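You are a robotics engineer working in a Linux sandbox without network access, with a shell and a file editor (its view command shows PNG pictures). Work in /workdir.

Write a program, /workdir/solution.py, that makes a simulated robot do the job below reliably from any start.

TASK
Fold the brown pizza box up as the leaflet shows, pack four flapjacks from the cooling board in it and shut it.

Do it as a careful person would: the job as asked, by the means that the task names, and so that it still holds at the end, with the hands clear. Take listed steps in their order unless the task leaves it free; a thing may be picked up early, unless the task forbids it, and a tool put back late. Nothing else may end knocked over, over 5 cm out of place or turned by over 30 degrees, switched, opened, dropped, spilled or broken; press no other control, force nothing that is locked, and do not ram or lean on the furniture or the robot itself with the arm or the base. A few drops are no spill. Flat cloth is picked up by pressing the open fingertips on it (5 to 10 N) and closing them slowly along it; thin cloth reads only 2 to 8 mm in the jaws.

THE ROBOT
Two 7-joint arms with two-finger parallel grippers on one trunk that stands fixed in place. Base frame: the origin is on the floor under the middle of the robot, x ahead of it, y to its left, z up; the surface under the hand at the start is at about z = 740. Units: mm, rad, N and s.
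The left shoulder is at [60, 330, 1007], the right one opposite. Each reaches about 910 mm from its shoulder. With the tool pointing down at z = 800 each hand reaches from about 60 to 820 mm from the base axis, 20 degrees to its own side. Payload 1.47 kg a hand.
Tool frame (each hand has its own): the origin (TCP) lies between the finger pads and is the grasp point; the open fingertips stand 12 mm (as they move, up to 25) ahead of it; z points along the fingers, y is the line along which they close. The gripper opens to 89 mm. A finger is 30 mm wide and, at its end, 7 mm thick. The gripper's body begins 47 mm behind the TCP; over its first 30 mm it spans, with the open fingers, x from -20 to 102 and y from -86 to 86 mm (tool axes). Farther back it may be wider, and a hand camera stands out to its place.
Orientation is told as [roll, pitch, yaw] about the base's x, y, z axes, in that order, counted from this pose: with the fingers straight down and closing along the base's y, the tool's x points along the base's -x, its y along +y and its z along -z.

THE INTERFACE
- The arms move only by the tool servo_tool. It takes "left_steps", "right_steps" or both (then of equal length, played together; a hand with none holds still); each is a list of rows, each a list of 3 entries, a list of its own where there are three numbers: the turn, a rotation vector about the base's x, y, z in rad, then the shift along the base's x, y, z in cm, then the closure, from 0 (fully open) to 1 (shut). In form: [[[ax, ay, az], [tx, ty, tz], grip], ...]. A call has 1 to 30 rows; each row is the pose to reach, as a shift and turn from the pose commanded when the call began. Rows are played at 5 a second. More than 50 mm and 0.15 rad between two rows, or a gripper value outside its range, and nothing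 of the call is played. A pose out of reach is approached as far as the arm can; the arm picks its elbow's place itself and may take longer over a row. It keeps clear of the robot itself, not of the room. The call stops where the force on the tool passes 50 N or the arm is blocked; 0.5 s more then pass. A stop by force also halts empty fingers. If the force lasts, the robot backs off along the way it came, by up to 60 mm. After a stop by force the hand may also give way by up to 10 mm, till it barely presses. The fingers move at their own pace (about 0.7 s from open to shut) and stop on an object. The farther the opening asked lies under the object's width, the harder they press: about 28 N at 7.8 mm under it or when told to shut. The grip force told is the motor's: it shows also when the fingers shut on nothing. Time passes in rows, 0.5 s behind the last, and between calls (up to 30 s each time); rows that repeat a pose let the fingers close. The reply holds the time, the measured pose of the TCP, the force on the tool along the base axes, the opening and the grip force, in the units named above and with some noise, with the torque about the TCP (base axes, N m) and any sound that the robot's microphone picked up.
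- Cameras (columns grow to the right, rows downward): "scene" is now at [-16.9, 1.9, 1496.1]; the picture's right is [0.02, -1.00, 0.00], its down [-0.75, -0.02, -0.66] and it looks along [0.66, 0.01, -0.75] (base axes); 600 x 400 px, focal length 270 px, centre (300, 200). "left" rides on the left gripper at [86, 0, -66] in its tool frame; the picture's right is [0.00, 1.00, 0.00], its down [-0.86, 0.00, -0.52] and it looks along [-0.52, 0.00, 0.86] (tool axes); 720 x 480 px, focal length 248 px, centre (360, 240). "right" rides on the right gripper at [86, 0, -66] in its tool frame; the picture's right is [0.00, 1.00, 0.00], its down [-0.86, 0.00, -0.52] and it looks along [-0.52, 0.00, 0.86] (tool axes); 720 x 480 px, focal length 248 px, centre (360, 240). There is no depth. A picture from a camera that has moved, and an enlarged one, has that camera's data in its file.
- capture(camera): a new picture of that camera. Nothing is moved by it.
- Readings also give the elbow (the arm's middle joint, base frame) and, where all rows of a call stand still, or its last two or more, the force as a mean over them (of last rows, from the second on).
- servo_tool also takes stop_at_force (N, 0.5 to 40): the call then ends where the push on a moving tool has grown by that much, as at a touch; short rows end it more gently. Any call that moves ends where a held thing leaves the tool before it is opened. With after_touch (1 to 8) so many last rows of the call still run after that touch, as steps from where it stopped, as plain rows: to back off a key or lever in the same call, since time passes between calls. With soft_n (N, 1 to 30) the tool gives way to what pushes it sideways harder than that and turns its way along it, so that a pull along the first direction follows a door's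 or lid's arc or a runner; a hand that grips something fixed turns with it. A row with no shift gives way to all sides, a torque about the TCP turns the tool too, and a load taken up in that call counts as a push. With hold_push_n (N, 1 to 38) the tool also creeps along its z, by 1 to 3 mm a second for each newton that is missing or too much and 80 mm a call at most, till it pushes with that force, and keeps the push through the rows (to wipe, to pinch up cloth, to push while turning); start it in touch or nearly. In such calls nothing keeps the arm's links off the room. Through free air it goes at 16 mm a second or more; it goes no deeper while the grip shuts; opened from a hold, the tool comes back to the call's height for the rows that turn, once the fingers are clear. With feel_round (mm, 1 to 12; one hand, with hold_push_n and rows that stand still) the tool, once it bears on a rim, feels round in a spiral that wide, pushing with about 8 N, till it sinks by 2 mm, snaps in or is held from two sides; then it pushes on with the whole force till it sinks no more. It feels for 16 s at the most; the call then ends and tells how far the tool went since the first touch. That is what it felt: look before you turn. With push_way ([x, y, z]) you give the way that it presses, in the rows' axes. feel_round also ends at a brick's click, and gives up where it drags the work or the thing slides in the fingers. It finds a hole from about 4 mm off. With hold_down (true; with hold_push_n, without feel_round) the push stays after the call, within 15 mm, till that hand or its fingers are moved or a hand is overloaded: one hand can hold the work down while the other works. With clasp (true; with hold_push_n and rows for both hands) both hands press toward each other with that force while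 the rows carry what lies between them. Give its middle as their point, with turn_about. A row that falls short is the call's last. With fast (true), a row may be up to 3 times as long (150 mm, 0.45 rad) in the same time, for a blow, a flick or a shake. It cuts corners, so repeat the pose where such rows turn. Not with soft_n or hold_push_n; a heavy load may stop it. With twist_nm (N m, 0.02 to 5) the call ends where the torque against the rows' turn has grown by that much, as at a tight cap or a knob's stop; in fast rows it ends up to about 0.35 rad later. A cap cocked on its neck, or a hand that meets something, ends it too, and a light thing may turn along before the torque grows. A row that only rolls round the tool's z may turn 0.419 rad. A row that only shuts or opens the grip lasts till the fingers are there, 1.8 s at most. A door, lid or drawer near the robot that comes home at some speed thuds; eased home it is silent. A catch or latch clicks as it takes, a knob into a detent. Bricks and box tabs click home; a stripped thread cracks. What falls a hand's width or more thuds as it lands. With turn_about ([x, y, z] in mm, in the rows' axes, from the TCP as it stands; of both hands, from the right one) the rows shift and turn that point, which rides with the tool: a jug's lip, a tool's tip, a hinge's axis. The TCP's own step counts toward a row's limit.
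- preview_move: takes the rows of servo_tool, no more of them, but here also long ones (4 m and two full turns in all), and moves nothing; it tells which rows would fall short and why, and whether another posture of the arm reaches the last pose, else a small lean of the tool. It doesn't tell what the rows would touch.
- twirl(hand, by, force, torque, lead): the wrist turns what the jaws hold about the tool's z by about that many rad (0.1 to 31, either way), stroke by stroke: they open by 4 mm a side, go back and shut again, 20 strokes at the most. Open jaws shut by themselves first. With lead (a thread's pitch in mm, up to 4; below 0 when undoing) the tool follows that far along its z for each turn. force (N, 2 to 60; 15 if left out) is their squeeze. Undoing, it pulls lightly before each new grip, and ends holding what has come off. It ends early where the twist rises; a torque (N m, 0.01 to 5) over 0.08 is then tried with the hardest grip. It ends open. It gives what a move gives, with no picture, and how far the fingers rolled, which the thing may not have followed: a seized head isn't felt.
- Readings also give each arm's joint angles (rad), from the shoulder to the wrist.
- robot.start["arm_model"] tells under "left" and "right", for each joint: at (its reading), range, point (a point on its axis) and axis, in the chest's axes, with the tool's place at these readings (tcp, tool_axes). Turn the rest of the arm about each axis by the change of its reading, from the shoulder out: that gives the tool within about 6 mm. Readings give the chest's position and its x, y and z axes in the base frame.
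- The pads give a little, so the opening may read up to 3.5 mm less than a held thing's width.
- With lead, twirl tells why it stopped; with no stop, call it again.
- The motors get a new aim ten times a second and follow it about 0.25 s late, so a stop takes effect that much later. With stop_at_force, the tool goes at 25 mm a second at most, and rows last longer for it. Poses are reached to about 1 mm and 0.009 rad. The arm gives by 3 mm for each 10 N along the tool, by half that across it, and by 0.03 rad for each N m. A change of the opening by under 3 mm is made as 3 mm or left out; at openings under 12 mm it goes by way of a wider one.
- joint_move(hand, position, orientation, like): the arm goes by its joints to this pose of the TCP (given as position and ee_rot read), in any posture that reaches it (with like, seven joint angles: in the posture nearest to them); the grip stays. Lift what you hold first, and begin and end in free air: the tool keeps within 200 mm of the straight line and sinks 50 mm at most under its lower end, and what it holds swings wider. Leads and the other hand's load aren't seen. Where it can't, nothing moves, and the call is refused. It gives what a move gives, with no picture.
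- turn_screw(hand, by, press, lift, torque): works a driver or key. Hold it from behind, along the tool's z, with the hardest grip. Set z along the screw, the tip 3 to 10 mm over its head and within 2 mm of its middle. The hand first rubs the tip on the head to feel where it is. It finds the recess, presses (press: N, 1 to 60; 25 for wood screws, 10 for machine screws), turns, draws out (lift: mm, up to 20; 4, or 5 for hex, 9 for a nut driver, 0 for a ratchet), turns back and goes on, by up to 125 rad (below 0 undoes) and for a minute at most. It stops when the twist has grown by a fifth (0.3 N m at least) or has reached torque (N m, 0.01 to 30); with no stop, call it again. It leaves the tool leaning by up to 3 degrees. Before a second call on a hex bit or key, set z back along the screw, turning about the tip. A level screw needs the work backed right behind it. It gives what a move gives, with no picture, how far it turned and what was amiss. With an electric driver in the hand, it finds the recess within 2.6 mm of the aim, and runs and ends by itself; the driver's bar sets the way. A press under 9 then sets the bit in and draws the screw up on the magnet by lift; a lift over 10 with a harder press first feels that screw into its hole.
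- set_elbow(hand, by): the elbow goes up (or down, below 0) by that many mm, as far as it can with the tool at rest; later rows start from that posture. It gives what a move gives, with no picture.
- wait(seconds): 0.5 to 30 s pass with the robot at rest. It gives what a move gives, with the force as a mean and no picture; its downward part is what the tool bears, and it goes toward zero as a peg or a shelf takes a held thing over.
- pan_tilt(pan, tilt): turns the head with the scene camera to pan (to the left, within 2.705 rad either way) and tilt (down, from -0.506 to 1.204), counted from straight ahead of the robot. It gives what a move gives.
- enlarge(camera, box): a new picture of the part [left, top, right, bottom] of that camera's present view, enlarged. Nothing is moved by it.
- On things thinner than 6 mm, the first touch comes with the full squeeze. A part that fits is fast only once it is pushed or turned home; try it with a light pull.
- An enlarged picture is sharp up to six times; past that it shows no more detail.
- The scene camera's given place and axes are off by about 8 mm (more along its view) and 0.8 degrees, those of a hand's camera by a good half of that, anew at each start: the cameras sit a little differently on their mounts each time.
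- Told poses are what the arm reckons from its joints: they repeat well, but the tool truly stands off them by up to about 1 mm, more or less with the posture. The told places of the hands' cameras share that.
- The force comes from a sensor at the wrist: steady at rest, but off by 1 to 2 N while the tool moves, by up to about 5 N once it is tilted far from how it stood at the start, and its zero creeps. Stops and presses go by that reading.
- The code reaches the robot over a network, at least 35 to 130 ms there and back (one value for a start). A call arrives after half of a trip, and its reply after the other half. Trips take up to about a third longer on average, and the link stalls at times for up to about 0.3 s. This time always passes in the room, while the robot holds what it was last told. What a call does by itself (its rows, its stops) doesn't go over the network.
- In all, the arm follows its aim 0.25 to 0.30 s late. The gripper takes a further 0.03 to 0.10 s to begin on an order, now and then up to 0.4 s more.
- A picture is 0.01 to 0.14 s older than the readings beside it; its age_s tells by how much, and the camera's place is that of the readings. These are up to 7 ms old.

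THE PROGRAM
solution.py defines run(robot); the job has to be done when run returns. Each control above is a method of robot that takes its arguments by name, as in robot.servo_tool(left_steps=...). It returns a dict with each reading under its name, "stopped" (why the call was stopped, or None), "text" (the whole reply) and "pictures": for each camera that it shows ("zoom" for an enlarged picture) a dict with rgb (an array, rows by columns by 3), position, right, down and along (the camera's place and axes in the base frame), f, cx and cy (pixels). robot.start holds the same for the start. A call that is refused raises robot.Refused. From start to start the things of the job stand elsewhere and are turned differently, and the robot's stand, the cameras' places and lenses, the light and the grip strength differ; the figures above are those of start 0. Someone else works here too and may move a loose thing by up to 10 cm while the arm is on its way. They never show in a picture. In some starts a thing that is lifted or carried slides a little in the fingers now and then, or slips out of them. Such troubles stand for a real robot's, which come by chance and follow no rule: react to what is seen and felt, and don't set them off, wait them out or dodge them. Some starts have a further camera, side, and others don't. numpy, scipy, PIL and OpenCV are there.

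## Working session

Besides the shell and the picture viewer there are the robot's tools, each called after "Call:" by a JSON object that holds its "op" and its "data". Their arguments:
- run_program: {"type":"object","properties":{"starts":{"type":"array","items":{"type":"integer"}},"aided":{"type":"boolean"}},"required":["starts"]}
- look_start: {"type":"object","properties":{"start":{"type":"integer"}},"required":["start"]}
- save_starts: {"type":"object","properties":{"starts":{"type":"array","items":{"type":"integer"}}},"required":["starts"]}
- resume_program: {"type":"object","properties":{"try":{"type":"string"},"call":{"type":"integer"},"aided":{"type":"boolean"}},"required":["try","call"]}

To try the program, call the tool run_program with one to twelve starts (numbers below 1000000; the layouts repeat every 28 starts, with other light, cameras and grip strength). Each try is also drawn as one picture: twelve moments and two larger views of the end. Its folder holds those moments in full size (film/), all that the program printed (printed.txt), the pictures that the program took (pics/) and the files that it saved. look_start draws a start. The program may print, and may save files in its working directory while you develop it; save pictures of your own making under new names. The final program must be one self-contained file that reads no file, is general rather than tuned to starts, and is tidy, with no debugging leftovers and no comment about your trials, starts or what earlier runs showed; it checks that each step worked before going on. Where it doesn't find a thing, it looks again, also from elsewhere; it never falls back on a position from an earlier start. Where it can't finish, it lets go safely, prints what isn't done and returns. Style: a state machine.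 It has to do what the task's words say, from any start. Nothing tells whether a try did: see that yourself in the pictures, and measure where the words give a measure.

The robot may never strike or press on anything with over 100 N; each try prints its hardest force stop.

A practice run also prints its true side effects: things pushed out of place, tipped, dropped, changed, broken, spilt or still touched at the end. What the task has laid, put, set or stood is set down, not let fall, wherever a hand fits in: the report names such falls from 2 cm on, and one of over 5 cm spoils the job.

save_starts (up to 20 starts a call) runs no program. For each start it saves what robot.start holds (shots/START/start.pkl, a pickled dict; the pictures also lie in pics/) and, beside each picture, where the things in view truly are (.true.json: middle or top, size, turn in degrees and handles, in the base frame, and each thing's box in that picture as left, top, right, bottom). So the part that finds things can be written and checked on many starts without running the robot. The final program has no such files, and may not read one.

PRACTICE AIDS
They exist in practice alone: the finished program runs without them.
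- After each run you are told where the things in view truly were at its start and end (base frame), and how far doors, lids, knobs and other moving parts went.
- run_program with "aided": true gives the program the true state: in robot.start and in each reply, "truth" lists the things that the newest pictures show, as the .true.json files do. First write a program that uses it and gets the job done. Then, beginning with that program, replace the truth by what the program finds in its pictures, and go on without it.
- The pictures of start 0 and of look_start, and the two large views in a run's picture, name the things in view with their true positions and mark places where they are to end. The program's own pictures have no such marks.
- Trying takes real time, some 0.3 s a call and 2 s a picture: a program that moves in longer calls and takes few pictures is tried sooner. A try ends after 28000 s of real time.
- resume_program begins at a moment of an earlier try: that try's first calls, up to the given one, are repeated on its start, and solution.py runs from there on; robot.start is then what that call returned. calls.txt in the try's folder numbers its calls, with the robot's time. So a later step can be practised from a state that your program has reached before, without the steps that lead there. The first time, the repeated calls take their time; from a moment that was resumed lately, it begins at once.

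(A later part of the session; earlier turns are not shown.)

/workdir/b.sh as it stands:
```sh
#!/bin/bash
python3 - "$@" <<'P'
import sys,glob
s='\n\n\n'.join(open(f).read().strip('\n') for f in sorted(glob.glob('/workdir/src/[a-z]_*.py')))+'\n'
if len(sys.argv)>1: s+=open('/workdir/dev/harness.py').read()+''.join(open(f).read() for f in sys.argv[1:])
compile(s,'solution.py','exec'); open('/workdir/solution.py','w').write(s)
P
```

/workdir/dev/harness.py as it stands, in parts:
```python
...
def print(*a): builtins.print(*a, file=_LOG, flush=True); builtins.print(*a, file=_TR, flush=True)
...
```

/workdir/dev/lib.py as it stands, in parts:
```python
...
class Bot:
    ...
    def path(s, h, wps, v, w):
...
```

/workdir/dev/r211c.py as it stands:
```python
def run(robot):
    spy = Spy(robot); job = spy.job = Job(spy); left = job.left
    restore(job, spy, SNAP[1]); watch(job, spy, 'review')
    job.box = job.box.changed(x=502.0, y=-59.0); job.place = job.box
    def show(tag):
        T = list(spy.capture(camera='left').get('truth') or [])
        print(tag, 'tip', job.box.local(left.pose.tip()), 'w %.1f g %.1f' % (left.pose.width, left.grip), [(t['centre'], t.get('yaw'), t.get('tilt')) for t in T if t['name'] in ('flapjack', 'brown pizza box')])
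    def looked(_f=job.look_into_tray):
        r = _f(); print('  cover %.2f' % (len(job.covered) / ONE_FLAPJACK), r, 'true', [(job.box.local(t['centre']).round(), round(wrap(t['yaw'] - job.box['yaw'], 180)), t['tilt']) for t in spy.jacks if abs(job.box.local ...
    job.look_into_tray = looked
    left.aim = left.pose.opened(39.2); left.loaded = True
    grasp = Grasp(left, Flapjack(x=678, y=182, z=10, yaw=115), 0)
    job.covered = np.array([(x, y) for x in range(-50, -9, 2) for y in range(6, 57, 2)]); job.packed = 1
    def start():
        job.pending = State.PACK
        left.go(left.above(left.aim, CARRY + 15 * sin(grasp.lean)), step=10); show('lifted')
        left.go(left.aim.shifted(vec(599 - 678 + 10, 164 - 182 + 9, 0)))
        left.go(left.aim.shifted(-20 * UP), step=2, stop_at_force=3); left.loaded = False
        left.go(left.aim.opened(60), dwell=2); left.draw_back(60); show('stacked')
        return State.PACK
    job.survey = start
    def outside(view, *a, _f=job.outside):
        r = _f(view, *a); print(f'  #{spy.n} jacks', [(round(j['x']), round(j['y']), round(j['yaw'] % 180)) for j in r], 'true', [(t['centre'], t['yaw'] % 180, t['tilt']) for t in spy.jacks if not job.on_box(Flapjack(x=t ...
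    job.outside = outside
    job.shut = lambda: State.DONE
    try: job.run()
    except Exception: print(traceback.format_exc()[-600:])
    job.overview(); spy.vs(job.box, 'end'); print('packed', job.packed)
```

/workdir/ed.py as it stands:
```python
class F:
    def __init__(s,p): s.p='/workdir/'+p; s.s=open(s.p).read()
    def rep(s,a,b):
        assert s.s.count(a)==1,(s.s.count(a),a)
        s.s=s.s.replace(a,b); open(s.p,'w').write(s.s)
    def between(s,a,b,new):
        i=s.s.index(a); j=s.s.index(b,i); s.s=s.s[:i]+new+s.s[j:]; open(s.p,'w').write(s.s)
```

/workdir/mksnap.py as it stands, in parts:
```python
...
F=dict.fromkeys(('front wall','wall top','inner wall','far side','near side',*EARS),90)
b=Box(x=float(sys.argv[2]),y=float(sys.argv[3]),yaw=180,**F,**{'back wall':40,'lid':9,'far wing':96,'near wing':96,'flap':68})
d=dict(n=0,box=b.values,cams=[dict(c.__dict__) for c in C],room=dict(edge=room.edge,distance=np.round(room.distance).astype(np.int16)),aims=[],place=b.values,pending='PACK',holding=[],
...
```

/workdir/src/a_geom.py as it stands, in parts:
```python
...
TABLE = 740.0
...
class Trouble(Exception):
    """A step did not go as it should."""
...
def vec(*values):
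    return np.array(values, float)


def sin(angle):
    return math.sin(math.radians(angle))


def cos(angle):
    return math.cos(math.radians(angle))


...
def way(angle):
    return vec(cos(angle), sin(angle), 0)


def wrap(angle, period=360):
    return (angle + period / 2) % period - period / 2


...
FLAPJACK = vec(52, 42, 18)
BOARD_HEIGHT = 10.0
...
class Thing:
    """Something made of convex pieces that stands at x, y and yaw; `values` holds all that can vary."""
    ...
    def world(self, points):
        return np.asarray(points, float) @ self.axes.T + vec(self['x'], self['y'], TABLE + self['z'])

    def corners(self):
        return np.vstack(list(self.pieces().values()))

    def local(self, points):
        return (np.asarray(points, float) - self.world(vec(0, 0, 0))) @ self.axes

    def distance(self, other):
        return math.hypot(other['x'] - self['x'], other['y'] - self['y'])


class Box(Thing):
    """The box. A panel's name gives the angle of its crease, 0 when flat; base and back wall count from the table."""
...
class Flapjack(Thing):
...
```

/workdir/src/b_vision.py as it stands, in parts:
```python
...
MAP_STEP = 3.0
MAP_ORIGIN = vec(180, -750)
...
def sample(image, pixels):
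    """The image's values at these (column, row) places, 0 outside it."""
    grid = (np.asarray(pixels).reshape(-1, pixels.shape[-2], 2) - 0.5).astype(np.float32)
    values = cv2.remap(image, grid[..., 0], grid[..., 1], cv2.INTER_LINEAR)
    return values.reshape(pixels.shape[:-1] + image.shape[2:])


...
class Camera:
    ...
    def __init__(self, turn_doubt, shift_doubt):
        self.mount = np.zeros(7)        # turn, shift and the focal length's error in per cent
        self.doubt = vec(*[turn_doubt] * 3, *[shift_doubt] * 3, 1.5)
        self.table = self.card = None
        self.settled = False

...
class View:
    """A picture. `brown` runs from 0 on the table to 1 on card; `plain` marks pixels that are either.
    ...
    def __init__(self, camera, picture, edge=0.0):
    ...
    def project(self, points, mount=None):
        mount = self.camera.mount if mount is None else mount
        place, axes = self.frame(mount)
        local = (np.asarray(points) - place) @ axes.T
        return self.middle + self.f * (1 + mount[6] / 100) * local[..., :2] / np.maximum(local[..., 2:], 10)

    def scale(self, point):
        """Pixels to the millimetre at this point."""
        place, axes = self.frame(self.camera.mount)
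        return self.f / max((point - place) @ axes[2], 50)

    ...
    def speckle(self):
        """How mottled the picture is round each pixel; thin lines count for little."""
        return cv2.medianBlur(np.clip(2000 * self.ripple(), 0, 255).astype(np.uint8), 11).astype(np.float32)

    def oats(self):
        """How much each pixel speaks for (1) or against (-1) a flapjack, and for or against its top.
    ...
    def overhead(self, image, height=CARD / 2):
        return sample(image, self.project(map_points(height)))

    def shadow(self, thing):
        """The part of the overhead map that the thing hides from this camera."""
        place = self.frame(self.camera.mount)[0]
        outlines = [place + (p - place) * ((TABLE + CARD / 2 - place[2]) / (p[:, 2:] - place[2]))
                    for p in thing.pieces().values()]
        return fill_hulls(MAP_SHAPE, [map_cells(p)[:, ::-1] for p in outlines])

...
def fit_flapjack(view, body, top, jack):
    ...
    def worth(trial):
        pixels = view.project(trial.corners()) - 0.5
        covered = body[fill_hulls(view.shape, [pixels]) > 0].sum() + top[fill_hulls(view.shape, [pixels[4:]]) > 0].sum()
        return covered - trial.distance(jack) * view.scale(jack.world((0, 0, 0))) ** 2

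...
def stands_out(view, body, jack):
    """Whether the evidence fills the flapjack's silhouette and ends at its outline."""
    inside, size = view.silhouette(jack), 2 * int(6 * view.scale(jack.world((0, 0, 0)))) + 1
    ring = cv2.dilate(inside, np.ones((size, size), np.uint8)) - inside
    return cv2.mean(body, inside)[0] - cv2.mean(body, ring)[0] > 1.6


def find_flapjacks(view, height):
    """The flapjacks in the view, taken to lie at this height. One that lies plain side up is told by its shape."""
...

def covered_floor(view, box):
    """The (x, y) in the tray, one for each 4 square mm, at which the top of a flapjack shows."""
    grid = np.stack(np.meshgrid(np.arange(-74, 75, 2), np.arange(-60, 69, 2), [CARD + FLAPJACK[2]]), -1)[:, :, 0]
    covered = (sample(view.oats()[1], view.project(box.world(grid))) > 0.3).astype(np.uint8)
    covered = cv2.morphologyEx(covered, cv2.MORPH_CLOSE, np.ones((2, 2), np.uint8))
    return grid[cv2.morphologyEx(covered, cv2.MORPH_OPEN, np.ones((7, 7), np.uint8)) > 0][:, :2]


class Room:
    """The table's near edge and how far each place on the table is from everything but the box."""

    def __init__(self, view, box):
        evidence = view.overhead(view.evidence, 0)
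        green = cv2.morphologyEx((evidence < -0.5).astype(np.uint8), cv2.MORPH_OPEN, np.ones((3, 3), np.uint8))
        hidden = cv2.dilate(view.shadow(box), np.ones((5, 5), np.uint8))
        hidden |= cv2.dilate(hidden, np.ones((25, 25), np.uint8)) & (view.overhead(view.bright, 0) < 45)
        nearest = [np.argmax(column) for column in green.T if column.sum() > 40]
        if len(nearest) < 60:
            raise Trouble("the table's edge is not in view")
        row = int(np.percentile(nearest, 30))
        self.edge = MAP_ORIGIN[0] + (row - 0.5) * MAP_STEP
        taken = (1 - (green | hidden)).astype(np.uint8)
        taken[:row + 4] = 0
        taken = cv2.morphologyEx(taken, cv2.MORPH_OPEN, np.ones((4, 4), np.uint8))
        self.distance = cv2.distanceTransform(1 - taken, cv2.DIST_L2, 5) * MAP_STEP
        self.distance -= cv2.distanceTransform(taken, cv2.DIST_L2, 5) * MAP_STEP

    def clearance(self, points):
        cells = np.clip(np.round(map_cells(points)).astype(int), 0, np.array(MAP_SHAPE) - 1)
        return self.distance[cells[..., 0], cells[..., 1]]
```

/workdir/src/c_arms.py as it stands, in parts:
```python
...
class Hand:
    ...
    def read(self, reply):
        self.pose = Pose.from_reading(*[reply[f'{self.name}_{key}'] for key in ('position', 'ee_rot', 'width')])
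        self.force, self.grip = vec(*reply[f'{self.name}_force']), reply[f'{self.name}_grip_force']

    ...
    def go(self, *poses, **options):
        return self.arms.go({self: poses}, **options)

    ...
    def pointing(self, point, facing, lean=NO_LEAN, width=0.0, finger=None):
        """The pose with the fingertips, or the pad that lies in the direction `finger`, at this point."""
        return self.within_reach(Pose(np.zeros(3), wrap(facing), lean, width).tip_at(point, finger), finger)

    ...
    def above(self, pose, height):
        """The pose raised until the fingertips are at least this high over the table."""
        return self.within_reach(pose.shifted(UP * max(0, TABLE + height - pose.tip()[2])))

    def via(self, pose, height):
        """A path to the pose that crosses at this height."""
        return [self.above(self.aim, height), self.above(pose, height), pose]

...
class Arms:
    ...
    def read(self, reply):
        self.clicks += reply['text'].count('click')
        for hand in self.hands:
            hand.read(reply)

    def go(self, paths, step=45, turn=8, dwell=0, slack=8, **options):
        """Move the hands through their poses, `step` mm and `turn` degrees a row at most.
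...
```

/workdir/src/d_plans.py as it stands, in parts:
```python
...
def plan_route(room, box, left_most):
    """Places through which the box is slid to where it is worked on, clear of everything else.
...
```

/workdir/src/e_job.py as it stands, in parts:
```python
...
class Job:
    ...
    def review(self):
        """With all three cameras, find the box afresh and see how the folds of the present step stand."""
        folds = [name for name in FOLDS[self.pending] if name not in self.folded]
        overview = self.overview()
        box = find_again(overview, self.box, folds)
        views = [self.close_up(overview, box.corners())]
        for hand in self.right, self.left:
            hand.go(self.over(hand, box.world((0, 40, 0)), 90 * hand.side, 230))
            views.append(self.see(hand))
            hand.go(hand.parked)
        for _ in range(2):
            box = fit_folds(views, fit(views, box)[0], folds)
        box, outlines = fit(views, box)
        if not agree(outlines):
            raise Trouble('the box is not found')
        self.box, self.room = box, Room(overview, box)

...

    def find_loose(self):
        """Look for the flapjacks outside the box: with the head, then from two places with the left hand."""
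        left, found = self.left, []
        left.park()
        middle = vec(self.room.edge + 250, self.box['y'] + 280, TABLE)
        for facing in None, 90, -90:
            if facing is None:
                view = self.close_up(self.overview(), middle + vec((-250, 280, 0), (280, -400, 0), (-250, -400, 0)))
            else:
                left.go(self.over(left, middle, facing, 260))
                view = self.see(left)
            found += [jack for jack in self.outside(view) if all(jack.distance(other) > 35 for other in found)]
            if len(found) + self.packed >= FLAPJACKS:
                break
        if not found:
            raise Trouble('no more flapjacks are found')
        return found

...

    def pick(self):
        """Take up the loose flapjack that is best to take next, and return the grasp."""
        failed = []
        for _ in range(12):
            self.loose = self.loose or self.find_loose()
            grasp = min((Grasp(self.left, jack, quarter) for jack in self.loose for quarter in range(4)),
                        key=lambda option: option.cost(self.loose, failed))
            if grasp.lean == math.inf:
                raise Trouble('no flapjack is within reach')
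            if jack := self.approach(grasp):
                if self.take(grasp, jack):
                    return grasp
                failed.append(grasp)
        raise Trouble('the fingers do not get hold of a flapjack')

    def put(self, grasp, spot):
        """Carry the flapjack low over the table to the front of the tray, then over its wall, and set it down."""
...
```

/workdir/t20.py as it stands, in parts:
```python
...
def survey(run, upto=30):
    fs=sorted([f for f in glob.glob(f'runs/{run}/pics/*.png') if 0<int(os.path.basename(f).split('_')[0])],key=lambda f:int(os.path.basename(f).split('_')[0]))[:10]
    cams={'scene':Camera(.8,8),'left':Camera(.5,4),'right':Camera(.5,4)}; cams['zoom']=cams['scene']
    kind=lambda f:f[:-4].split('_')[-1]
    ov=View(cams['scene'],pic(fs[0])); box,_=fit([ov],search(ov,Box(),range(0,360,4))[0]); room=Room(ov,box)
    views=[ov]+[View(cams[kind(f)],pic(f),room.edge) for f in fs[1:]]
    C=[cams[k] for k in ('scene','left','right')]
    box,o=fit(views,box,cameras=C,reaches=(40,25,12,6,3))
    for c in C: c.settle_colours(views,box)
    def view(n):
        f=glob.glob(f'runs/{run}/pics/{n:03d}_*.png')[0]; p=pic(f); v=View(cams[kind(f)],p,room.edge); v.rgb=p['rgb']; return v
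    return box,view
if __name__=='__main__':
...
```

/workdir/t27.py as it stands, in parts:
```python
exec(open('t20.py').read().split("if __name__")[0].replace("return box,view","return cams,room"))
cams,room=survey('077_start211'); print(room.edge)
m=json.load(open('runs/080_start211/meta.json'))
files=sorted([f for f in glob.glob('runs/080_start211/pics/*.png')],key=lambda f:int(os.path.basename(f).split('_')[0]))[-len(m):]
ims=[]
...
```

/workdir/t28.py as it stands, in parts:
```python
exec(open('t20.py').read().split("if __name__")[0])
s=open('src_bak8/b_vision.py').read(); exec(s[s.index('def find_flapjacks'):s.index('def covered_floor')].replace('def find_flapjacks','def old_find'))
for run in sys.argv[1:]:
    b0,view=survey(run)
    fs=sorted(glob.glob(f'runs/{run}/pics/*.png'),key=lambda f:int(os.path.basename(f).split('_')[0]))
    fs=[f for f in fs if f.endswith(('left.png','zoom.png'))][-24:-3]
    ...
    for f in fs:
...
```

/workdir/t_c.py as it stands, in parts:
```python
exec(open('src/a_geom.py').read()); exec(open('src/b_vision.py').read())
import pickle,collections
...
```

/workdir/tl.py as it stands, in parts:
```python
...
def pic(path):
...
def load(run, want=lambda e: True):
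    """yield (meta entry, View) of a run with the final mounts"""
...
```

```bash
cd /workdir; R=($(ls runs | grep -E '^(075|077)_')); OMP_NUM_THREADS=1 timeout 570 python3 t28.py ${R[@]:16} > /tmp/b.txt 2>&1; sleep 20; tail -n +5 /tmp/a.txt | cut -c1-200; cat /tmp/b.txt | cut -c1-200
```

```text
075_start200 21 med [0. 0.] n>3mm/6deg 0 lost [] extra []
075_start201 19 med [0. 0.] n>3mm/6deg 0 lost [] extra []
075_start202 23 med [0. 0.] n>3mm/6deg 0 lost [] extra []
075_start203 22 med [0. 0.] n>3mm/6deg 0 lost [] extra []
075_start204 19 med [0. 0.] n>3mm/6deg 0 lost [] extra []
075_start205 16 med [0. 0.] n>3mm/6deg 0 lost [] extra []
075_start206 21 med [0. 0.] n>3mm/6deg 0 lost [] extra []
075_start207 19 med [0. 0.] n>3mm/6deg 0 lost [] extra [(409, 484, 166)]
077_start212 20 med [0. 0.] n>3mm/6deg 0 lost [] extra []
077_start213 19 med [0. 0.] n>3mm/6deg 0 lost [] extra []
077_start214 23 med [0. 0.] n>3mm/6deg 0 lost [] extra [(285, 962, -524), (350, 675, 354)]
077_start215 21 med [0. 0.] n>3mm/6deg 0 lost [] extra []
077_start216 21 med [0. 0.] n>3mm/6deg 0 lost [] extra []
077_start217 19 med [0. 0.] n>3mm/6deg 0 lost [] extra []
077_start218 22 med [0. 0.] n>3mm/6deg 0 lost [] extra []
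077_start228 23 med [0. 0.] n>3mm/6deg 0 lost [] extra []
```

```bash
cd /workdir; cat > t29.py <<'P'
exec(open('t20.py').read().split("if __name__")[0])
ims=[]
for run,ns in (('075_start207',(409,)),('077_start214',(285,350))):
    b0,view=survey(run)
    for n in ns:
        v=view(n); body,top=v.oats(); im=v.rgb.copy()
        for j in find_flapjacks(v,10):
            face = v.project(j.world([[(u, w, FLAPJACK[2]) for u in range(-20, 21, 4)] for w in range(-15, 16, 3)]))
            print(n,round(j['x']),round(j['y']),stands_out(v,body,j),'top %.2f'%sample(top,face).mean(),'tex %.1f'%np.median(abs(np.diff(sample(v.darkest,face)))),'scale %.2f'%v.scale(j.world((0,0,0))))
            cv2.polylines(im,[v.project(j.corners()[4:]).astype(np.int32)],True,(255,0,0))
        ims.append(cv2.resize(im,(600,400)))
Image.fromarray(np.hstack(ims)).save('/tmp/m7.png')
P
python3 t29.py
```

```text
409 631 209 True top 0.99 tex 12.6 scale 1.70
409 484 166 False top 0.96 tex 13.2 scale 1.72
409 420 -53 False top 0.81 tex 3.2 scale 1.02
285 962 -524 False top 0.90 tex 3.2 scale 0.63
350 723 300 False top 1.00 tex 11.7 scale 1.39
350 802 282 False top 0.99 tex 15.2 scale 1.68
350 675 354 False top 0.84 tex 9.7 scale 1.21
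```

View /tmp/m7.png

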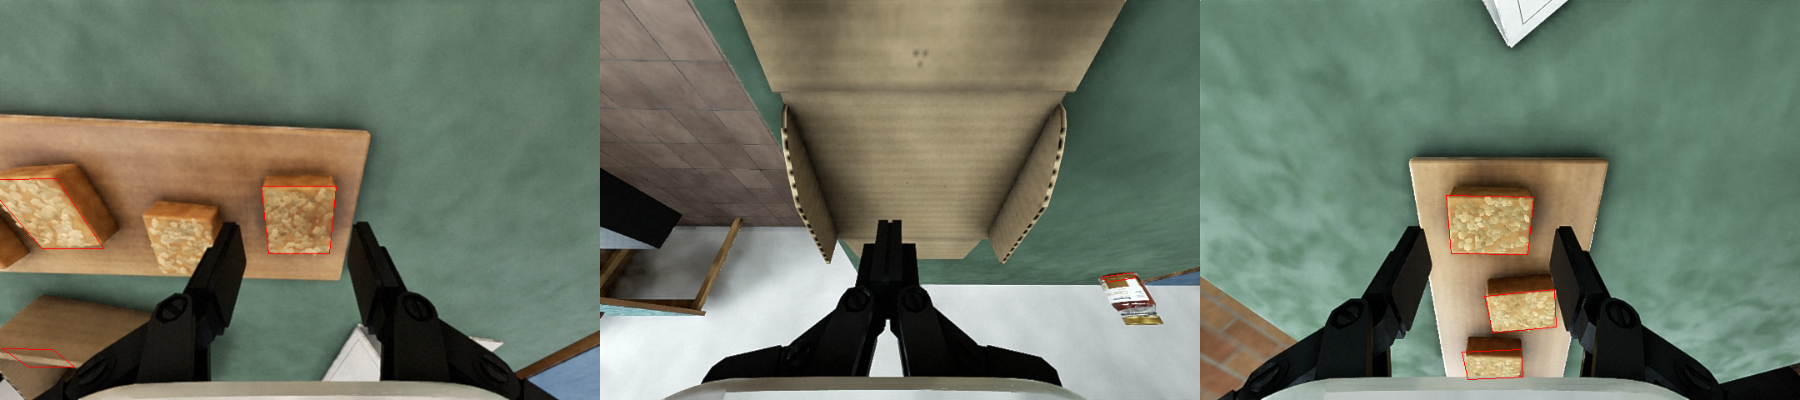

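```bash
cd /workdir; python3 - <<'P'
exec(open('/workdir/ed.py').read())
f=F('src/b_vision.py')
f.between("    def __init__(self, view, box):\n        evidence = view.overhead(view.evidence, 0)","    def clearance(",'''    def __init__(self, view, box, edge=None):
        evidence = view.overhead(view.evidence, 0)
        green = cv2.morphologyEx((evidence < -0.5).astype(np.uint8), cv2.MORPH_OPEN, np.ones((3, 3), np.uint8))
        hidden = cv2.dilate(view.shadow(box), np.ones((5, 5), np.uint8))
        hidden |= cv2.dilate(hidden, np.ones((25, 25), np.uint8)) & (view.overhead(view.bright, 0) < 45)
        self.edge = edge or self.find_edge(green)
        taken = (1 - (green | hidden)).astype(np.uint8)
        taken[:math.ceil((self.edge - MAP_ORIGIN[0]) / MAP_STEP) + 4] = 0
        taken = cv2.morphologyEx(taken, cv2.MORPH_OPEN, np.ones((4, 4), np.uint8))
        self.distance = cv2.distanceTransform(1 - taken, cv2.DIST_L2, 5) * MAP_STEP
        self.distance -= cv2.distanceTransform(taken, cv2.DIST_L2, 5) * MAP_STEP

    @staticmethod
    def find_edge(green):
        nearest = [np.argmax(column) for column in green.T if column.sum() > 40]
        if len(nearest) < 60:
            raise Trouble("the table's edge is not in view")
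        return MAP_ORIGIN[0] + (int(np.percentile(nearest, 30)) - 0.5) * MAP_STEP

''')
f=F('src/e_job.py')
f.rep("self.box, self.room = box, Room(overview, box)","self.box, self.room = box, Room(overview, box, self.room.edge)")
P
grep -n "edge" runs/080_start211/log.txt | head -3; grep -n "drag" runs/080_start211/trace.txt | head -8 | cut -c1-110; ls runs/080_start211/pics | grep scene | head -12 | tr '\n' ' '
```

```text
124:  130 t=818 drag/pinch_front/hover L  [ 135.8 -527.7  297.5] w88.8 g0 F [0.1 0.2 0. ] R* [  0.  199.1 200.
125:  131 t=822 align/drag/pinch_front L* [  0.4 -72.6 119.4] w88.8 g0 F [-0.3  0.1  0.3] R  [  0.2 200.5 200.
126:  134 t=824 align/drag/pinch_front L* [  0.  -72.4  29.5] w35.5 g0 F [-0.   0.1 -0.1] R  [  1.1 201.2 200.
127:  135 t=826 align/drag/pinch_front L* [ -0.1 -73.1  29.5] w9.6 g26 F [-0.2  0.1 -0.1] R  [  1.1 201.2 200.
128:  136 t=828 align/drag/park L  [ -0.2 -73.1  29.5] w9.6 g26 F [0. 0. 0.] R* [130.7 413.5 297.4] w88.8 g0 F
129:  137 t=829 drag/park/take_posture L  [ -0.2 -73.2  29.5] w9.6 g26 F [-0.1  0.3  0. ] R  [130.4 413.  297.
130:  138 t=831 align/drag L* [-32.4 -50.8  29.9] w9.6 g26 F [ 0.1 -0.1  0. ] R  [130.6 413.2 297.5] w88.8 g0 
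131:  139 t=833 align/drag/release_front L* [ -0.4 -73.4  30.4] w29.5 g0 F [0. 0. 0.] R  [165.3 389.7 297.5] w
1046_scene.json 1046_scene.png 399_scene.json 399_scene.png 448_scene.json 448_scene.png 462_scene.json 462_scene.png 510_scene.json 510_scene.png 538_scene.json 538_scene.png 
```

```bash
cd /workdir; cat > t30.py <<'P'
exec(open('t20.py').read().split("if __name__")[0].replace("return box,view","return cams,room"))
cams,room=survey('077_start211')
m=json.load(open('runs/080_start211/meta.json'))
files=sorted([f for f in glob.glob('runs/080_start211/pics/*.png')],key=lambda f:int(os.path.basename(f).split('_')[0]))[-len(m):]
ims=[]
for k,(e,f) in enumerate(zip(m,files)):
    if e['kind']=='scene' and 'review' in e['where'] and len(ims)<3:
        b=Box(**m[k+4]['box']); v=View(cams['scene'],pic(f),room.edge); r=Room(v,b); r2=Room(v,b,room.edge)
        print(e['n'],r.edge,{n:round(b[n]) for n in ('x','y','back wall','lid')},[(plan_route(q,b,-60)[-1]['x'],plan_route(q,b,-60)[-1]['y']) for q in (r,r2)])
        im=v.overhead(pic(f)['rgb'],0).copy(); im[r.distance<=0]=im[r.distance<=0]//2+np.array([120,0,0],np.uint8)
        ims.append(cv2.resize(im[:220,90:380][::-1,::-1],None,fx=2,fy=2))
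Image.fromarray(np.hstack(ims)).save('/tmp/m7.png')
P
python3 t30.py
```

```text
61 310.5 {'x': 502, 'y': -58, 'back wall': 36, 'lid': 14} [(np.int64(505), np.int64(-70)), (np.int64(505), np.int64(-70))]
122 310.5 {'x': 502, 'y': -58, 'back wall': 38, 'lid': 11} [(np.int64(535), np.int64(-80)), (np.int64(535), np.int64(-80))]
196 310.5 {'x': 534, 'y': -79, 'back wall': 36, 'lid': 12} [(np.int64(505), np.int64(-70)), (np.int64(505), np.int64(-70))]
```

View /tmp/m7.png

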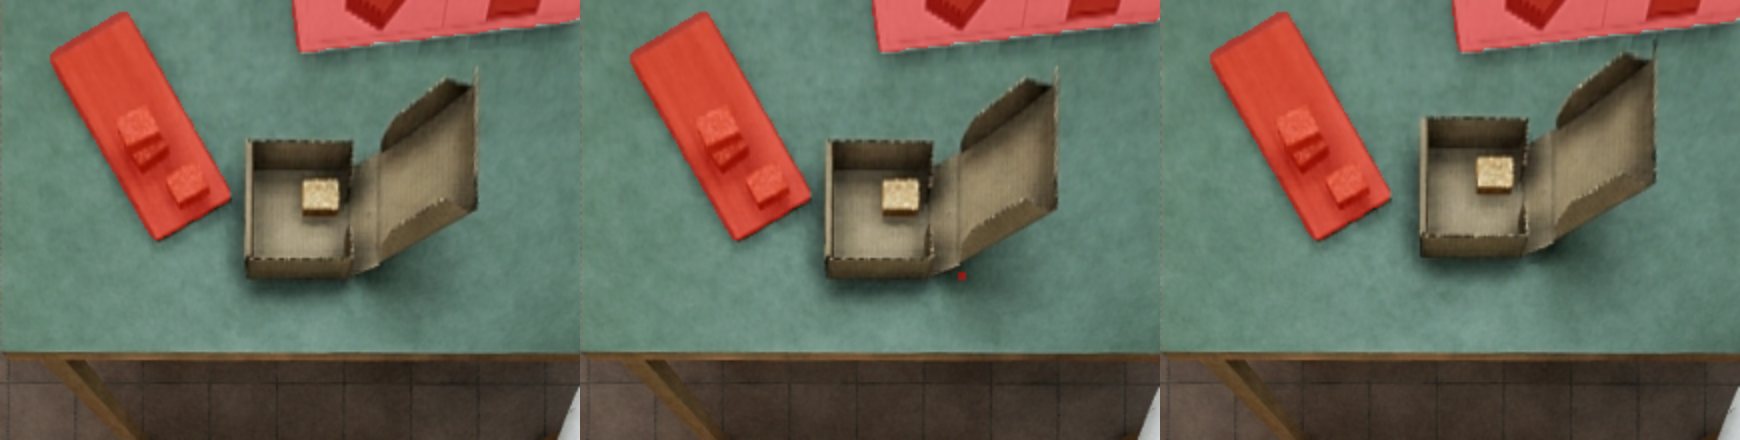

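```bash
cd /workdir; python3 - <<'P'
exec(open('/workdir/ed.py').read())
f=F('src/e_job.py')
f.rep('''    def pick(self):
        """Take up the loose flapjack that is best to take next, and return the grasp."""
        failed = []
        for _ in range(12):
''','''    def brush(self, jack):
        """Pass just over a flapjack, toward free table, to push off another that may have fallen on it."""
        left, top = self.left, vec(jack['x'], jack['y'], TABLE + BOARD_HEIGHT + FLAPJACK[2] + 5)
        others = [other for other in self.loose if other.distance(jack) > 30]

        def room(angle):
            start, landing = [Thing(x=top[0] + by * cos(angle), y=top[1] + by * sin(angle)) for by in (-70, 70)]
            return min(landing['x'] - self.room.edge, *map(landing.distance, others),
                       start.distance(self.box) - 90, landing.distance(self.box) - 90)

        toward = way(max(range(90, 271, 15), key=room))
        start, end = [left.pointing(top + by * toward, 90) for by in (-70, 42)]
        left.go(*left.via(left.above(start, 70), 100))
        if not left.go(start, stop_at_force=3):
            left.go(end, step=10)
        self.loose = []

    def pick(self):
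        """Take up the loose flapjack that is best to take next, and return the grasp."""
        failed = []
        for attempt in range(1, 15):
''')
f.rep('''                failed.append(grasp)
        raise Trouble('the fingers''','''                failed.append(grasp)
            if attempt % 5 == 0:
                self.brush(grasp.jack)
        raise Trouble('the fingers''')
s=open('/workdir/dev/r211c.py').read()
s=s.replace("    try: job.run()","    globals()['TRIES'] = -3\n    try: job.run()")
open('/workdir/dev/r211c.py','w').write(s)
P
./b.sh dev/r211c.py /tmp/snap.py
```

```text
(no output)
```

Call:
{"op": "resume_program", "data": {"try": "077_start211", "call": 337, "aided": true}}

```text
start 211: the program ran to its end; ended at 886 s after 169 calls; force stops 0; side effects: none; picture: runs/081_start211/film.png
truly, at the start (base frame, mm): brown pizza box middle [583.0, -182.0, 741.0], turned 177.0 degrees; flapjack middle [599.0, 164.0, 759.0], turned 126.0 degrees; brown pizza box inside top [583.0, -184.0, 743.0], turned 177.0 degrees; flapjack middle [733.0, 242.0, 759.0], turned 123.0 degrees; flapjack middle [545.0, 105.0, 759.0], turned 119.0 degrees; flapjack middle [678.0, 182.0, 759.0], turned 116.0 degrees; brown pizza box right side middle [477.0, -177.0, 741.0], turned to -0.0 degrees (shut 90.0, open 0.0); brown pizza box right back ear middle [473.0, -277.0, 741.0], turned to 0.0 degrees (shut 90.0, open 0.0); brown pizza box right front ear middle [483.0, -75.0, 741.0], turned to -0.0 degrees (shut 90.0, open 0.0); brown pizza box back wall middle [578.0, -283.0, 741.0], turned to -0.0 degrees (shut 90.0, open 0.0); brown pizza box right lid wing middle [478.0, -377.0, 741.0], turned to 0.0 degrees (shut 90.0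, open 0.0); brown pizza box front wall middle [588.0, -82.0, 741.0], turned to -0.0 degrees (shut 90.0, open 0.0); cooling board middle [639.0, 174.0, 745.0], turned 120.0 degrees; brown pizza box wall top middle [589.0, -54.0, 741.0], turned to -0.0 degrees (shut 90.0, open 0.0); brown pizza box inner wall middle [591.0, -28.0, 741.0], turned to 0.0 degrees (shut 90.0, open 0.0); brown pizza box lid middle [573.0, -379.0, 741.0], turned to 0.0 degrees (shut 90.0, open 0.0)
truly, at the end (base frame, mm): brown pizza box middle [502.0, -59.0, 741.0], turned 180.0 degrees; flapjack middle [532.0, -90.0, 752.0], turned 90.0 degrees; brown pizza box inside top [502.0, -61.0, 743.0], turned 180.0 degrees; flapjack middle [472.0, -30.0, 752.0], turned 90.0 degrees; flapjack middle [472.0, -91.0, 752.0], turned 90.0 degrees; flapjack middle [532.0, -32.0, 752.0], turned -91.0 degrees; brown pizza box wall top middle [503.0, 15.0, 790.0], turned to 82.9 degrees (shut 90.0, open 0.0); brown pizza box inner wall middle [503.0, 11.0, 767.0], turned to 96.2 degrees (shut 90.0, open 0.0); brown pizza box front wall middle [503.0, 18.0, 766.0], turned to 89.4 degrees (shut 90.0, open 0.0); brown pizza box left front ear middle [555.0, 14.0, 766.0], turned to 89.6 degrees (shut 90.0, open 0.0); brown pizza box right front ear middle [450.0, 15.0, 766.0], turned to 89.6 degrees (shut 90.0, open 0.0); brown pizza box left side middle [584.0, -59.0, 766.0], turned to 89.0 degrees (shut 90.0, open 0.0); brown pizza box right side middle [420.0, -59.0, 766.0], turned to 89.0 degrees (shut 90.0, open 0.0); brown pizza box right back ear middle [447.0, -130.0, 766.0], turned to 94.0 degrees (shut 90.0, open 0.0); brown pizza box left back ear middle [557.0, -131.0, 766.0], turned to 92.2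 degrees (shut 90.0, open 0.0); brown pizza box back wall middle [502.0, -154.0, 757.0], turned to 40.2 degrees (shut 90.0, open 0.0)
truly, parts that move: brown pizza box right side turns from 90 (shut) to 0 (open) degrees: -0 at the start, -0 to 89 on the way, 89 at the end; brown pizza box right back ear turns from 90 (shut) to 0 (open) degrees: 0 at the start, 0 to 94 on the way, 94 at the end; brown pizza box right front ear turns from 90 (shut) to 0 (open) degrees: -0 at the start, -0 to 89.6 on the way, 89.6 at the end; brown pizza box back wall turns from 90 (shut) to 0 (open) degrees: -0 at the start, -0 to 40.2 on the way, 40.2 at the end; brown pizza box right lid wing turns from 90 (shut) to 0 (open) degrees: 0 at the start, 0 to 96.6 on the way, 96.6 at the end; brown pizza box front wall turns from 90 (shut) to 0 (open) degrees: -0 at the start, -0 to 89.4 on the way, 89.4 at the end; brown pizza box wall top turns from 90 (shut) to 0 (open) degrees: -0 at the start, -0 to 82.9 on the way, 82.9 at the end; brown pizza box inner wall turns from 90 (shut) to 0 (open) degrees: 0 at the start, 0 to 96.2 on the way, 96.2 at the end
```

```bash
cd /workdir; d=$(ls -d runs/*_start211 | tail -1); cat $d/log.txt | sed 's/\.0//g' | cut -c1-190 | head -40; grep "brush" $d/trace.txt | cut -c1-90 | head -9
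```

```text
lifted tip [-175.9 -241.8   47.4] w 41.3 g 2.9 [([502, -59, 741], 180, 0), ([532, -90, 752], 90, 0), ([678, 182, 782], 115, 2), ([545, 105, 759], 119, 0), ([599, 164, 759], 126, 0)]
stacked tip [-107.1 -232.8  104.6] w 60 g 0.2 [([502, -59, 741], 180, 0), ([532, -90, 752], 90, 0), ([610, 173, 777], 115, 0), ([545, 105, 759], 119, 0), ([600, 164, 759], 126, 0)]
  cover 1.18 False true [(array([-30.,  31.,  12.]), -90, 0)]
  #15 jacks [(626, 177, 118), (545, 104, 119)] true [([610, 173, 777], 115, 0), ([545, 105, 759], 119, 0), ([600, 164, 759], 126, 0)]
  #17 jacks [(544, 100, 118), (608, 164, 24)] true [([610, 173, 777], 115, 0), ([545, 105, 759], 119, 0), ([600, 164, 759], 126, 0)]
  #19 jacks [(609, 174, 137), (546, 106, 118)] true [([610, 173, 777], 115, 0), ([545, 105, 759], 119, 0), ([600, 164, 759], 126, 0)]
  #22 jacks [(606, 167, 28), (545, 103, 120)] true [([610, 173, 777], 115, 0), ([545, 105, 759], 119, 0), ([600, 164, 759], 126, 0)]
  #25 jacks [(606, 170, 117), (546, 105, 119)] true [([610, 173, 777], 115, 0), ([545, 105, 759], 119, 0), ([600, 164, 759], 126, 0)]
  #28 jacks [(607, 168, 27), (544, 103, 118)] true [([610, 173, 777], 115, 0), ([545, 105, 759], 119, 0), ([600, 164, 759], 126, 0)]
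  #31 jacks [(605, 171, 121), (546, 105, 118)] true [([610, 173, 777], 115, 0), ([545, 105, 759], 119, 0), ([600, 164, 759], 126, 0)]
  #34 jacks [(608, 168, 27), (544, 103, 118)] true [([610, 173, 777], 115, 0), ([545, 105, 759], 119, 0), ([600, 164, 759], 126, 0)]
  #41 jacks [(564, 242, 110), (545, 104, 119), (591, 185, 140)] true [([573, 247, 749], 109, 0), ([545, 105, 759], 119, 0), ([590, 184, 759], 137, 0)]
  #44 jacks [(546, 104, 118)] true [([573, 247, 749], 109, 0), ([545, 105, 759], 119, 0), ([590, 184, 759], 137, 0)]
  #47 jacks [(544, 104, 118), (591, 184, 137)] true [([573, 247, 749], 109, 0), ([545, 105, 759], 119, 0), ([590, 184, 759], 137, 0)]
  #49 jacks [(544, 105, 118), (590, 185, 137)] true [([573, 247, 749], 109, 0), ([545, 105, 759], 119, 0), ([590, 184, 759], 137, 0)]
  cover 2.35 True true [(array([-30.,  31.,  12.]), -90, 0), (array([30., 32., 12.]), -90, 0)]
  #69 jacks [(580, 239, 111)] true [([573, 247, 749], 109, 0), ([590, 184, 759], 137, 0)]
  #72 jacks [(572, 250, 110), (590, 182, 136)] true [([573, 247, 749], 109, 0), ([590, 184, 759], 137, 0)]
  #74 jacks [(590, 182, 138), (570, 252, 110)] true [([573, 247, 749], 109, 0), ([590, 184, 759], 137, 0)]
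  #80 jacks [(594, 189, 98)] true [([573, 247, 749], 109, 0), ([590, 184, 759], 137, 0)]
  #83 jacks [(590, 184, 136), (573, 247, 110)] true [([573, 247, 749], 109, 0), ([590, 184, 759], 137, 0)]
  #86 jacks [(580, 239, 111)] true [([573, 247, 749], 109, 0), ([590, 184, 759], 137, 0)]
  #93 jacks [(564, 242, 108), (591, 185, 140)] true [([573, 247, 749], 109, 0), ([590, 184, 759], 137, 0)]
  #96 jacks [] true [([573, 247, 749], 109, 0), ([590, 184, 759], 137, 0)]
  #99 jacks [(578, 248, 108), (591, 184, 136)] true [([573, 247, 749], 109, 0), ([590, 184, 759], 137, 0)]
  #102 jacks [(592, 184, 136), (580, 239, 110)] true [([573, 247, 749], 109, 0), ([590, 184, 759], 137, 0)]
  #105 jacks [(572, 249, 110), (591, 182, 138)] true [([573, 247, 749], 109, 0), ([590, 184, 759], 137, 0)]
  #107 jacks [(590, 182, 137), (570, 252, 109)] true [([573, 247, 749], 109, 0), ([590, 184, 759], 137, 0)]
  #113 jacks [(580, 239, 113)] true [([573, 247, 749], 109, 0), ([590, 184, 759], 137, 0)]
  #120 jacks [(564, 242, 106), (592, 184, 140)] true [([573, 247, 749], 109, 0), ([590, 184, 759], 137, 0)]
  #123 jacks [(594, 185, 132)] true [([573, 247, 749], 109, 0), ([590, 184, 759], 137, 0)]
  #125 jacks [(593, 184, 137)] true [([573, 247, 749], 109, 0), ([590, 184, 759], 137, 0)]
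  cover 3.32 True true [(array([-30.,  31.,  12.]), -90, 0), (array([30., 32., 12.]), -90, 0), (array([-29., -27.,  12.]), 89, 0)]
  #143 jacks [(572, 250, 110)] true [([573, 247, 749], 109, 0)]
  #145 jacks [(572, 252, 110)] true [([573, 247, 749], 109, 0)]
  #151 jacks [(573, 246, 109)] true [([573, 247, 749], 109, 0)]
  #153 jacks [(573, 246, 110)] true [([573, 247, 749], 109, 0)]
  cover 4.38 True true [(array([-30.,  31.,  12.]), -89, 0), (array([ 31., -29.,  12.]), -89, 0), (array([30., 32., 12.]), -89, 0), (array([-29., -27.,  12.]), 90, 0)]
The box is folded, packed and shut.
#169 t=886 end (503 -59 179.5) err (0.5 -0.1 -0.5) tilt 0 wtop 90/83 iwall 90/96 nbear 90/94 bwall 37/40
  35 t=655 pack/pick/brush L* [-135.8 -170.6   70. ] w0.0 g20 F [0.1 0.3 0. ] R  [129.8 41
  36 t=658 pack/pick/brush L* [-135.7 -170.2   32.8] w0.0 g20 F [ 0.1  0.4 -0.2] R  [129.7
  37 t=661 pack/pick/brush L* [ -78.7 -267.1   32.8] w0.0 g21 F [-0.   0.4 -0.3] R  [129.7
  87 t=752 pack/pick/brush L* [-135.1 -292.9   70.3] w0.0 g19 F [-0.3 -0.2  0.1] R  [129.2
  88 t=754 pack/pick/brush L* [-134.1 -293.2   33.1] w0.0 g18 F [0.1 0.2 0. ] R  [129.2 41
  89 t=757 pack/pick/brush L* [ -55.9 -213.4   32.9] w0.0 g18 F [ 0.3  0.2 -0.2] R  [129.2
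  114 t=801 pack/pick/brush L* [-145.2 -277.5   69.5] w0.0 g21 F [-0.2 -0.  -0.1] R  [129.
  115 t=803 pack/pick/brush L* [-144.7 -277.1   32.7] w0.0 g20 F [-0.   0.1  0.1] R  [129.
  116 t=806 pack/pick/brush L* [ -48.5 -220.9   33.1] w0.0 g21 F [-0.1  0.1 -0.1] R  [129.
```

```bash
cd /workdir; cat > t31.py <<'P'
exec(open('t20.py').read().split("if __name__")[0].replace("return box,view","return cams,room"))
cams,room=survey('077_start211'); R='runs/081_start211'
m=json.load(open(R+'/meta.json'))
files=sorted([f for f in glob.glob(R+'/pics/*.png')],key=lambda f:int(os.path.basename(f).split('_')[0]))[-len(m):]
ims=[]
for e,f in zip(m,files):
    if e['n'] in (44,80,96):
        p=pic(f); v=View(cams['left'],p,room.edge); body,top=v.oats(); im=p['rgb'].copy()
        g=lambda a:np.dstack([np.clip(a,0,255).astype(np.uint8)]*3)
        j=Flapjack(x=573,y=247,yaw=109,z=0); cv2.polylines(im,[v.project(j.corners()[4:]).astype(np.int32)],True,(255,0,0))
        face = v.project(j.world([[(u, w, FLAPJACK[2]) for u in range(-20, 21, 4)] for w in range(-15, 16, 3)]))
        print(e['n'],'top %.2f'%sample(top,face).mean(),'tex %.1f'%np.median(abs(np.diff(sample(v.darkest,face)))),'min',sample(v.darkest,face).min(),'bright %.0f'%sample(v.bright,face).mean(),'table %.0f'%np.median(v.bright[v.evidence<-.5]),'speckle %.0f'%sample(v.speckle(),face).mean())
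        ims.append(np.vstack([cv2.resize(x,(480,320)) for x in (im,g(128+127*top))]))
Image.fromarray(np.hstack(ims)).save('/tmp/m7.png')
P
python3 t31.py
```

```text
44 top 0.99 tex 11.5 min 14.96246 bright 179 table 129 speckle 130
80 top 0.98 tex 13.3 min 12.542456 bright 176 table 126 speckle 130
96 top 1.00 tex 13.8 min 76.632454 bright 175 table 125 speckle 128
```

View /tmp/m7.png

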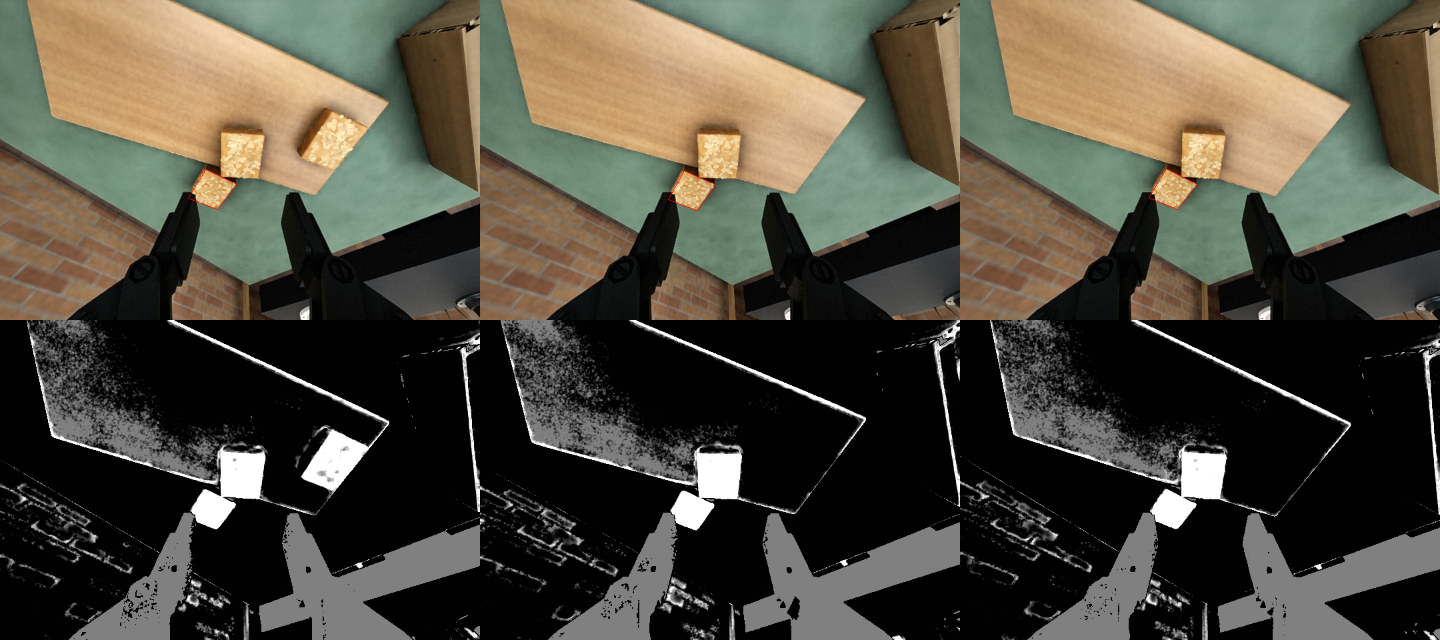

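```bash
cd /workdir; cat > t32.py <<'P'
exec(open('t20.py').read().split("if __name__")[0].replace("return box,view","return cams,room"))
cams,room=survey('077_start211'); R='runs/081_start211'
m=json.load(open(R+'/meta.json'))
files=sorted([f for f in glob.glob(R+'/pics/*.png')],key=lambda f:int(os.path.basename(f).split('_')[0]))[-len(m):]
_ff=fit_flapjack
def fit_flapjack(v,b,t,j):
    r=_ff(v,b,t,j); print('    start %.0f %.0f -> %.0f %.0f %.0f'%(j['x'],j['y'],r['x'],r['y'],r['yaw']%180)); return r
for e,f in zip(m,files):
    if e['n'] in (44,80,96,123):
        v=View(cams['left'],pic(f),room.edge); h=0 if e['n'] in (80,123) else 10
        print(e['n'],[(round(j['x']),round(j['y']),round(j['yaw']%180)) for j in find_flapjacks(v,h)])
P
python3 t32.py
```

```text
    start 582 237 -> 592 195 102
    start 579 240 -> 580 239 111
    start 549 99 -> 546 104 118
44 [(546, 104, 118)]
    start 573 246 -> 574 248 110
    start 585 192 -> 589 186 138
80 [(589, 186, 138)]
    start 582 237 -> 594 189 98
    start 582 237 -> 580 239 112
96 []
    start 573 246 -> 574 248 110
    start 585 189 -> 589 187 138
123 [(589, 187, 138)]
```

```bash
cd /workdir; python3 - <<'P'
exec(open('/workdir/ed.py').read())
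f=F('src/b_vision.py')
f.rep("return covered - trial.distance(jack) * view.scale(jack.world((0, 0, 0))) ** 2","return covered - (trial.distance(jack) * view.scale(jack.world((0, 0, 0)))) ** 2 / 2")
P
python3 t32.py
cat > t33.py <<'P'
exec(open('tl.py').read())
s=open('src_bak8/b_vision.py').read(); exec(s[s.index('def fit_flapjack'):s.index('def covered_floor')].replace('find_flapjacks','old_find').replace('fit_flapjack','old_fit'))
E={0:[],1:[]}; ph={0:0,1:0}
for run in sys.argv[1:]:
    for e,v in load(run,lambda e:e['where'][-1:]==['see'] and 'follow' in e['where'] or 'find_loose' in e['where'] and e['kind']!='scene'):
        T=[Flapjack(x=t['centre'][0],y=t['centre'][1],yaw=t['yaw']) for t in e['truth'] if t['name']=='flapjack' and abs(t['centre'][2]-759)<1.5]
        b=Box(**e['box'])
        for k,g in enumerate((old_find,find_flapjacks)):
            for j in g(v,10):
                x,y,_=b.local(j.world((0,0,0)))
                if abs(x)<90 and -85<y<320: continue
                t=min(T,key=j.distance,default=None)
                if t is None or t.distance(j)>20: ph[k]+=1
                else: E[k].append((t.distance(j),abs(wrap(t['yaw']-j['yaw'],180))))
for k in E:
    a=np.array(E[k]); print(k,len(a),'phantoms',ph[k],'pct50/90/98',np.percentile(a,[50,90,98],axis=0).T.round(1).tolist(),'bad',((a[:,0]>6)|(a[:,1]>10)).sum())
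P
R=($(ls runs | grep -E '^074_')); (OMP_NUM_THREADS=1 timeout 500 python3 t33.py ${R[@]:0:6} > /tmp/a.txt 2>&1 &) ; OMP_NUM_THREADS=1 timeout 500 python3 t33.py ${R[@]:6} 2>&1 | tail -4; sleep 25; tail -4 /tmp/a.txt
```

```text
    start 582 237 -> 587 206 98
    start 549 99 -> 546 104 118
    start 576 246 -> 580 238 108
    start 603 174 -> 592 183 140
44 [(546, 104, 118)]
    start 573 246 -> 574 248 110
    start 585 192 -> 589 186 138
80 [(589, 186, 138)]
    start 582 237 -> 587 204 96
    start 579 246 -> 580 239 112
    start 603 174 -> 592 183 138
96 []
    start 573 246 -> 574 248 110
    start 585 189 -> 589 187 138
123 [(589, 187, 138)]
0 120 phantoms 0 pct50/90/98 [[2.0, 3.6, 5.1], [0.5, 2.5, 4.6]] bad 1
1 120 phantoms 0 pct50/90/98 [[2.0, 3.6, 5.4], [0.5, 2.5, 5.0]] bad 2
0 126 phantoms 1 pct50/90/98 [[1.6, 3.3, 4.1], [1.0, 2.8, 5.0]] bad 1
1 126 phantoms 1 pct50/90/98 [[1.4, 3.1, 4.1], [1.0, 2.8, 5.5]] bad 1
```

```bash
cd /workdir; python3 - <<'P'
exec(open('/workdir/ed.py').read())
f=F('src/b_vision.py')
f.rep("return covered - (trial.distance(jack) * view.scale(jack.world((0, 0, 0)))) ** 2 / 2","""strayed = trial.distance(jack)
        return covered - (strayed + 200 * max(strayed - 14, 0)) * view.scale(jack.world((0, 0, 0))) ** 2""")
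P
python3 t32.py
R=($(ls runs | grep -E '^074_')); (OMP_NUM_THREADS=1 timeout 500 python3 t33.py ${R[@]:0:6} > /tmp/a.txt 2>&1 &) ; OMP_NUM_THREADS=1 timeout 500 python3 t33.py ${R[@]:6} 2>&1 | tail -4; sleep 25; tail -4 /tmp/a.txt
```

```text
    start 582 237 -> 584 224 104
    start 597 180 -> 592 184 138
    start 549 99 -> 546 104 118
44 [(592, 184, 138), (546, 104, 118)]
    start 573 246 -> 574 248 110
    start 585 192 -> 589 186 138
80 [(589, 186, 138)]
    start 582 237 -> 584 224 104
    start 597 180 -> 592 184 138
96 [(592, 184, 138)]
    start 573 246 -> 574 248 110
    start 585 189 -> 589 187 138
123 [(589, 187, 138)]
0 120 phantoms 0 pct50/90/98 [[2.0, 3.6, 5.1], [0.5, 2.5, 4.6]] bad 1
1 120 phantoms 0 pct50/90/98 [[2.0, 3.6, 4.9], [0.5, 2.5, 5.0]] bad 1
0 126 phantoms 1 pct50/90/98 [[1.6, 3.3, 4.1], [1.0, 2.8, 5.0]] bad 1
1 126 phantoms 1 pct50/90/98 [[1.5, 3.3, 4.1], [1.0, 3.0, 5.0]] bad 1
```

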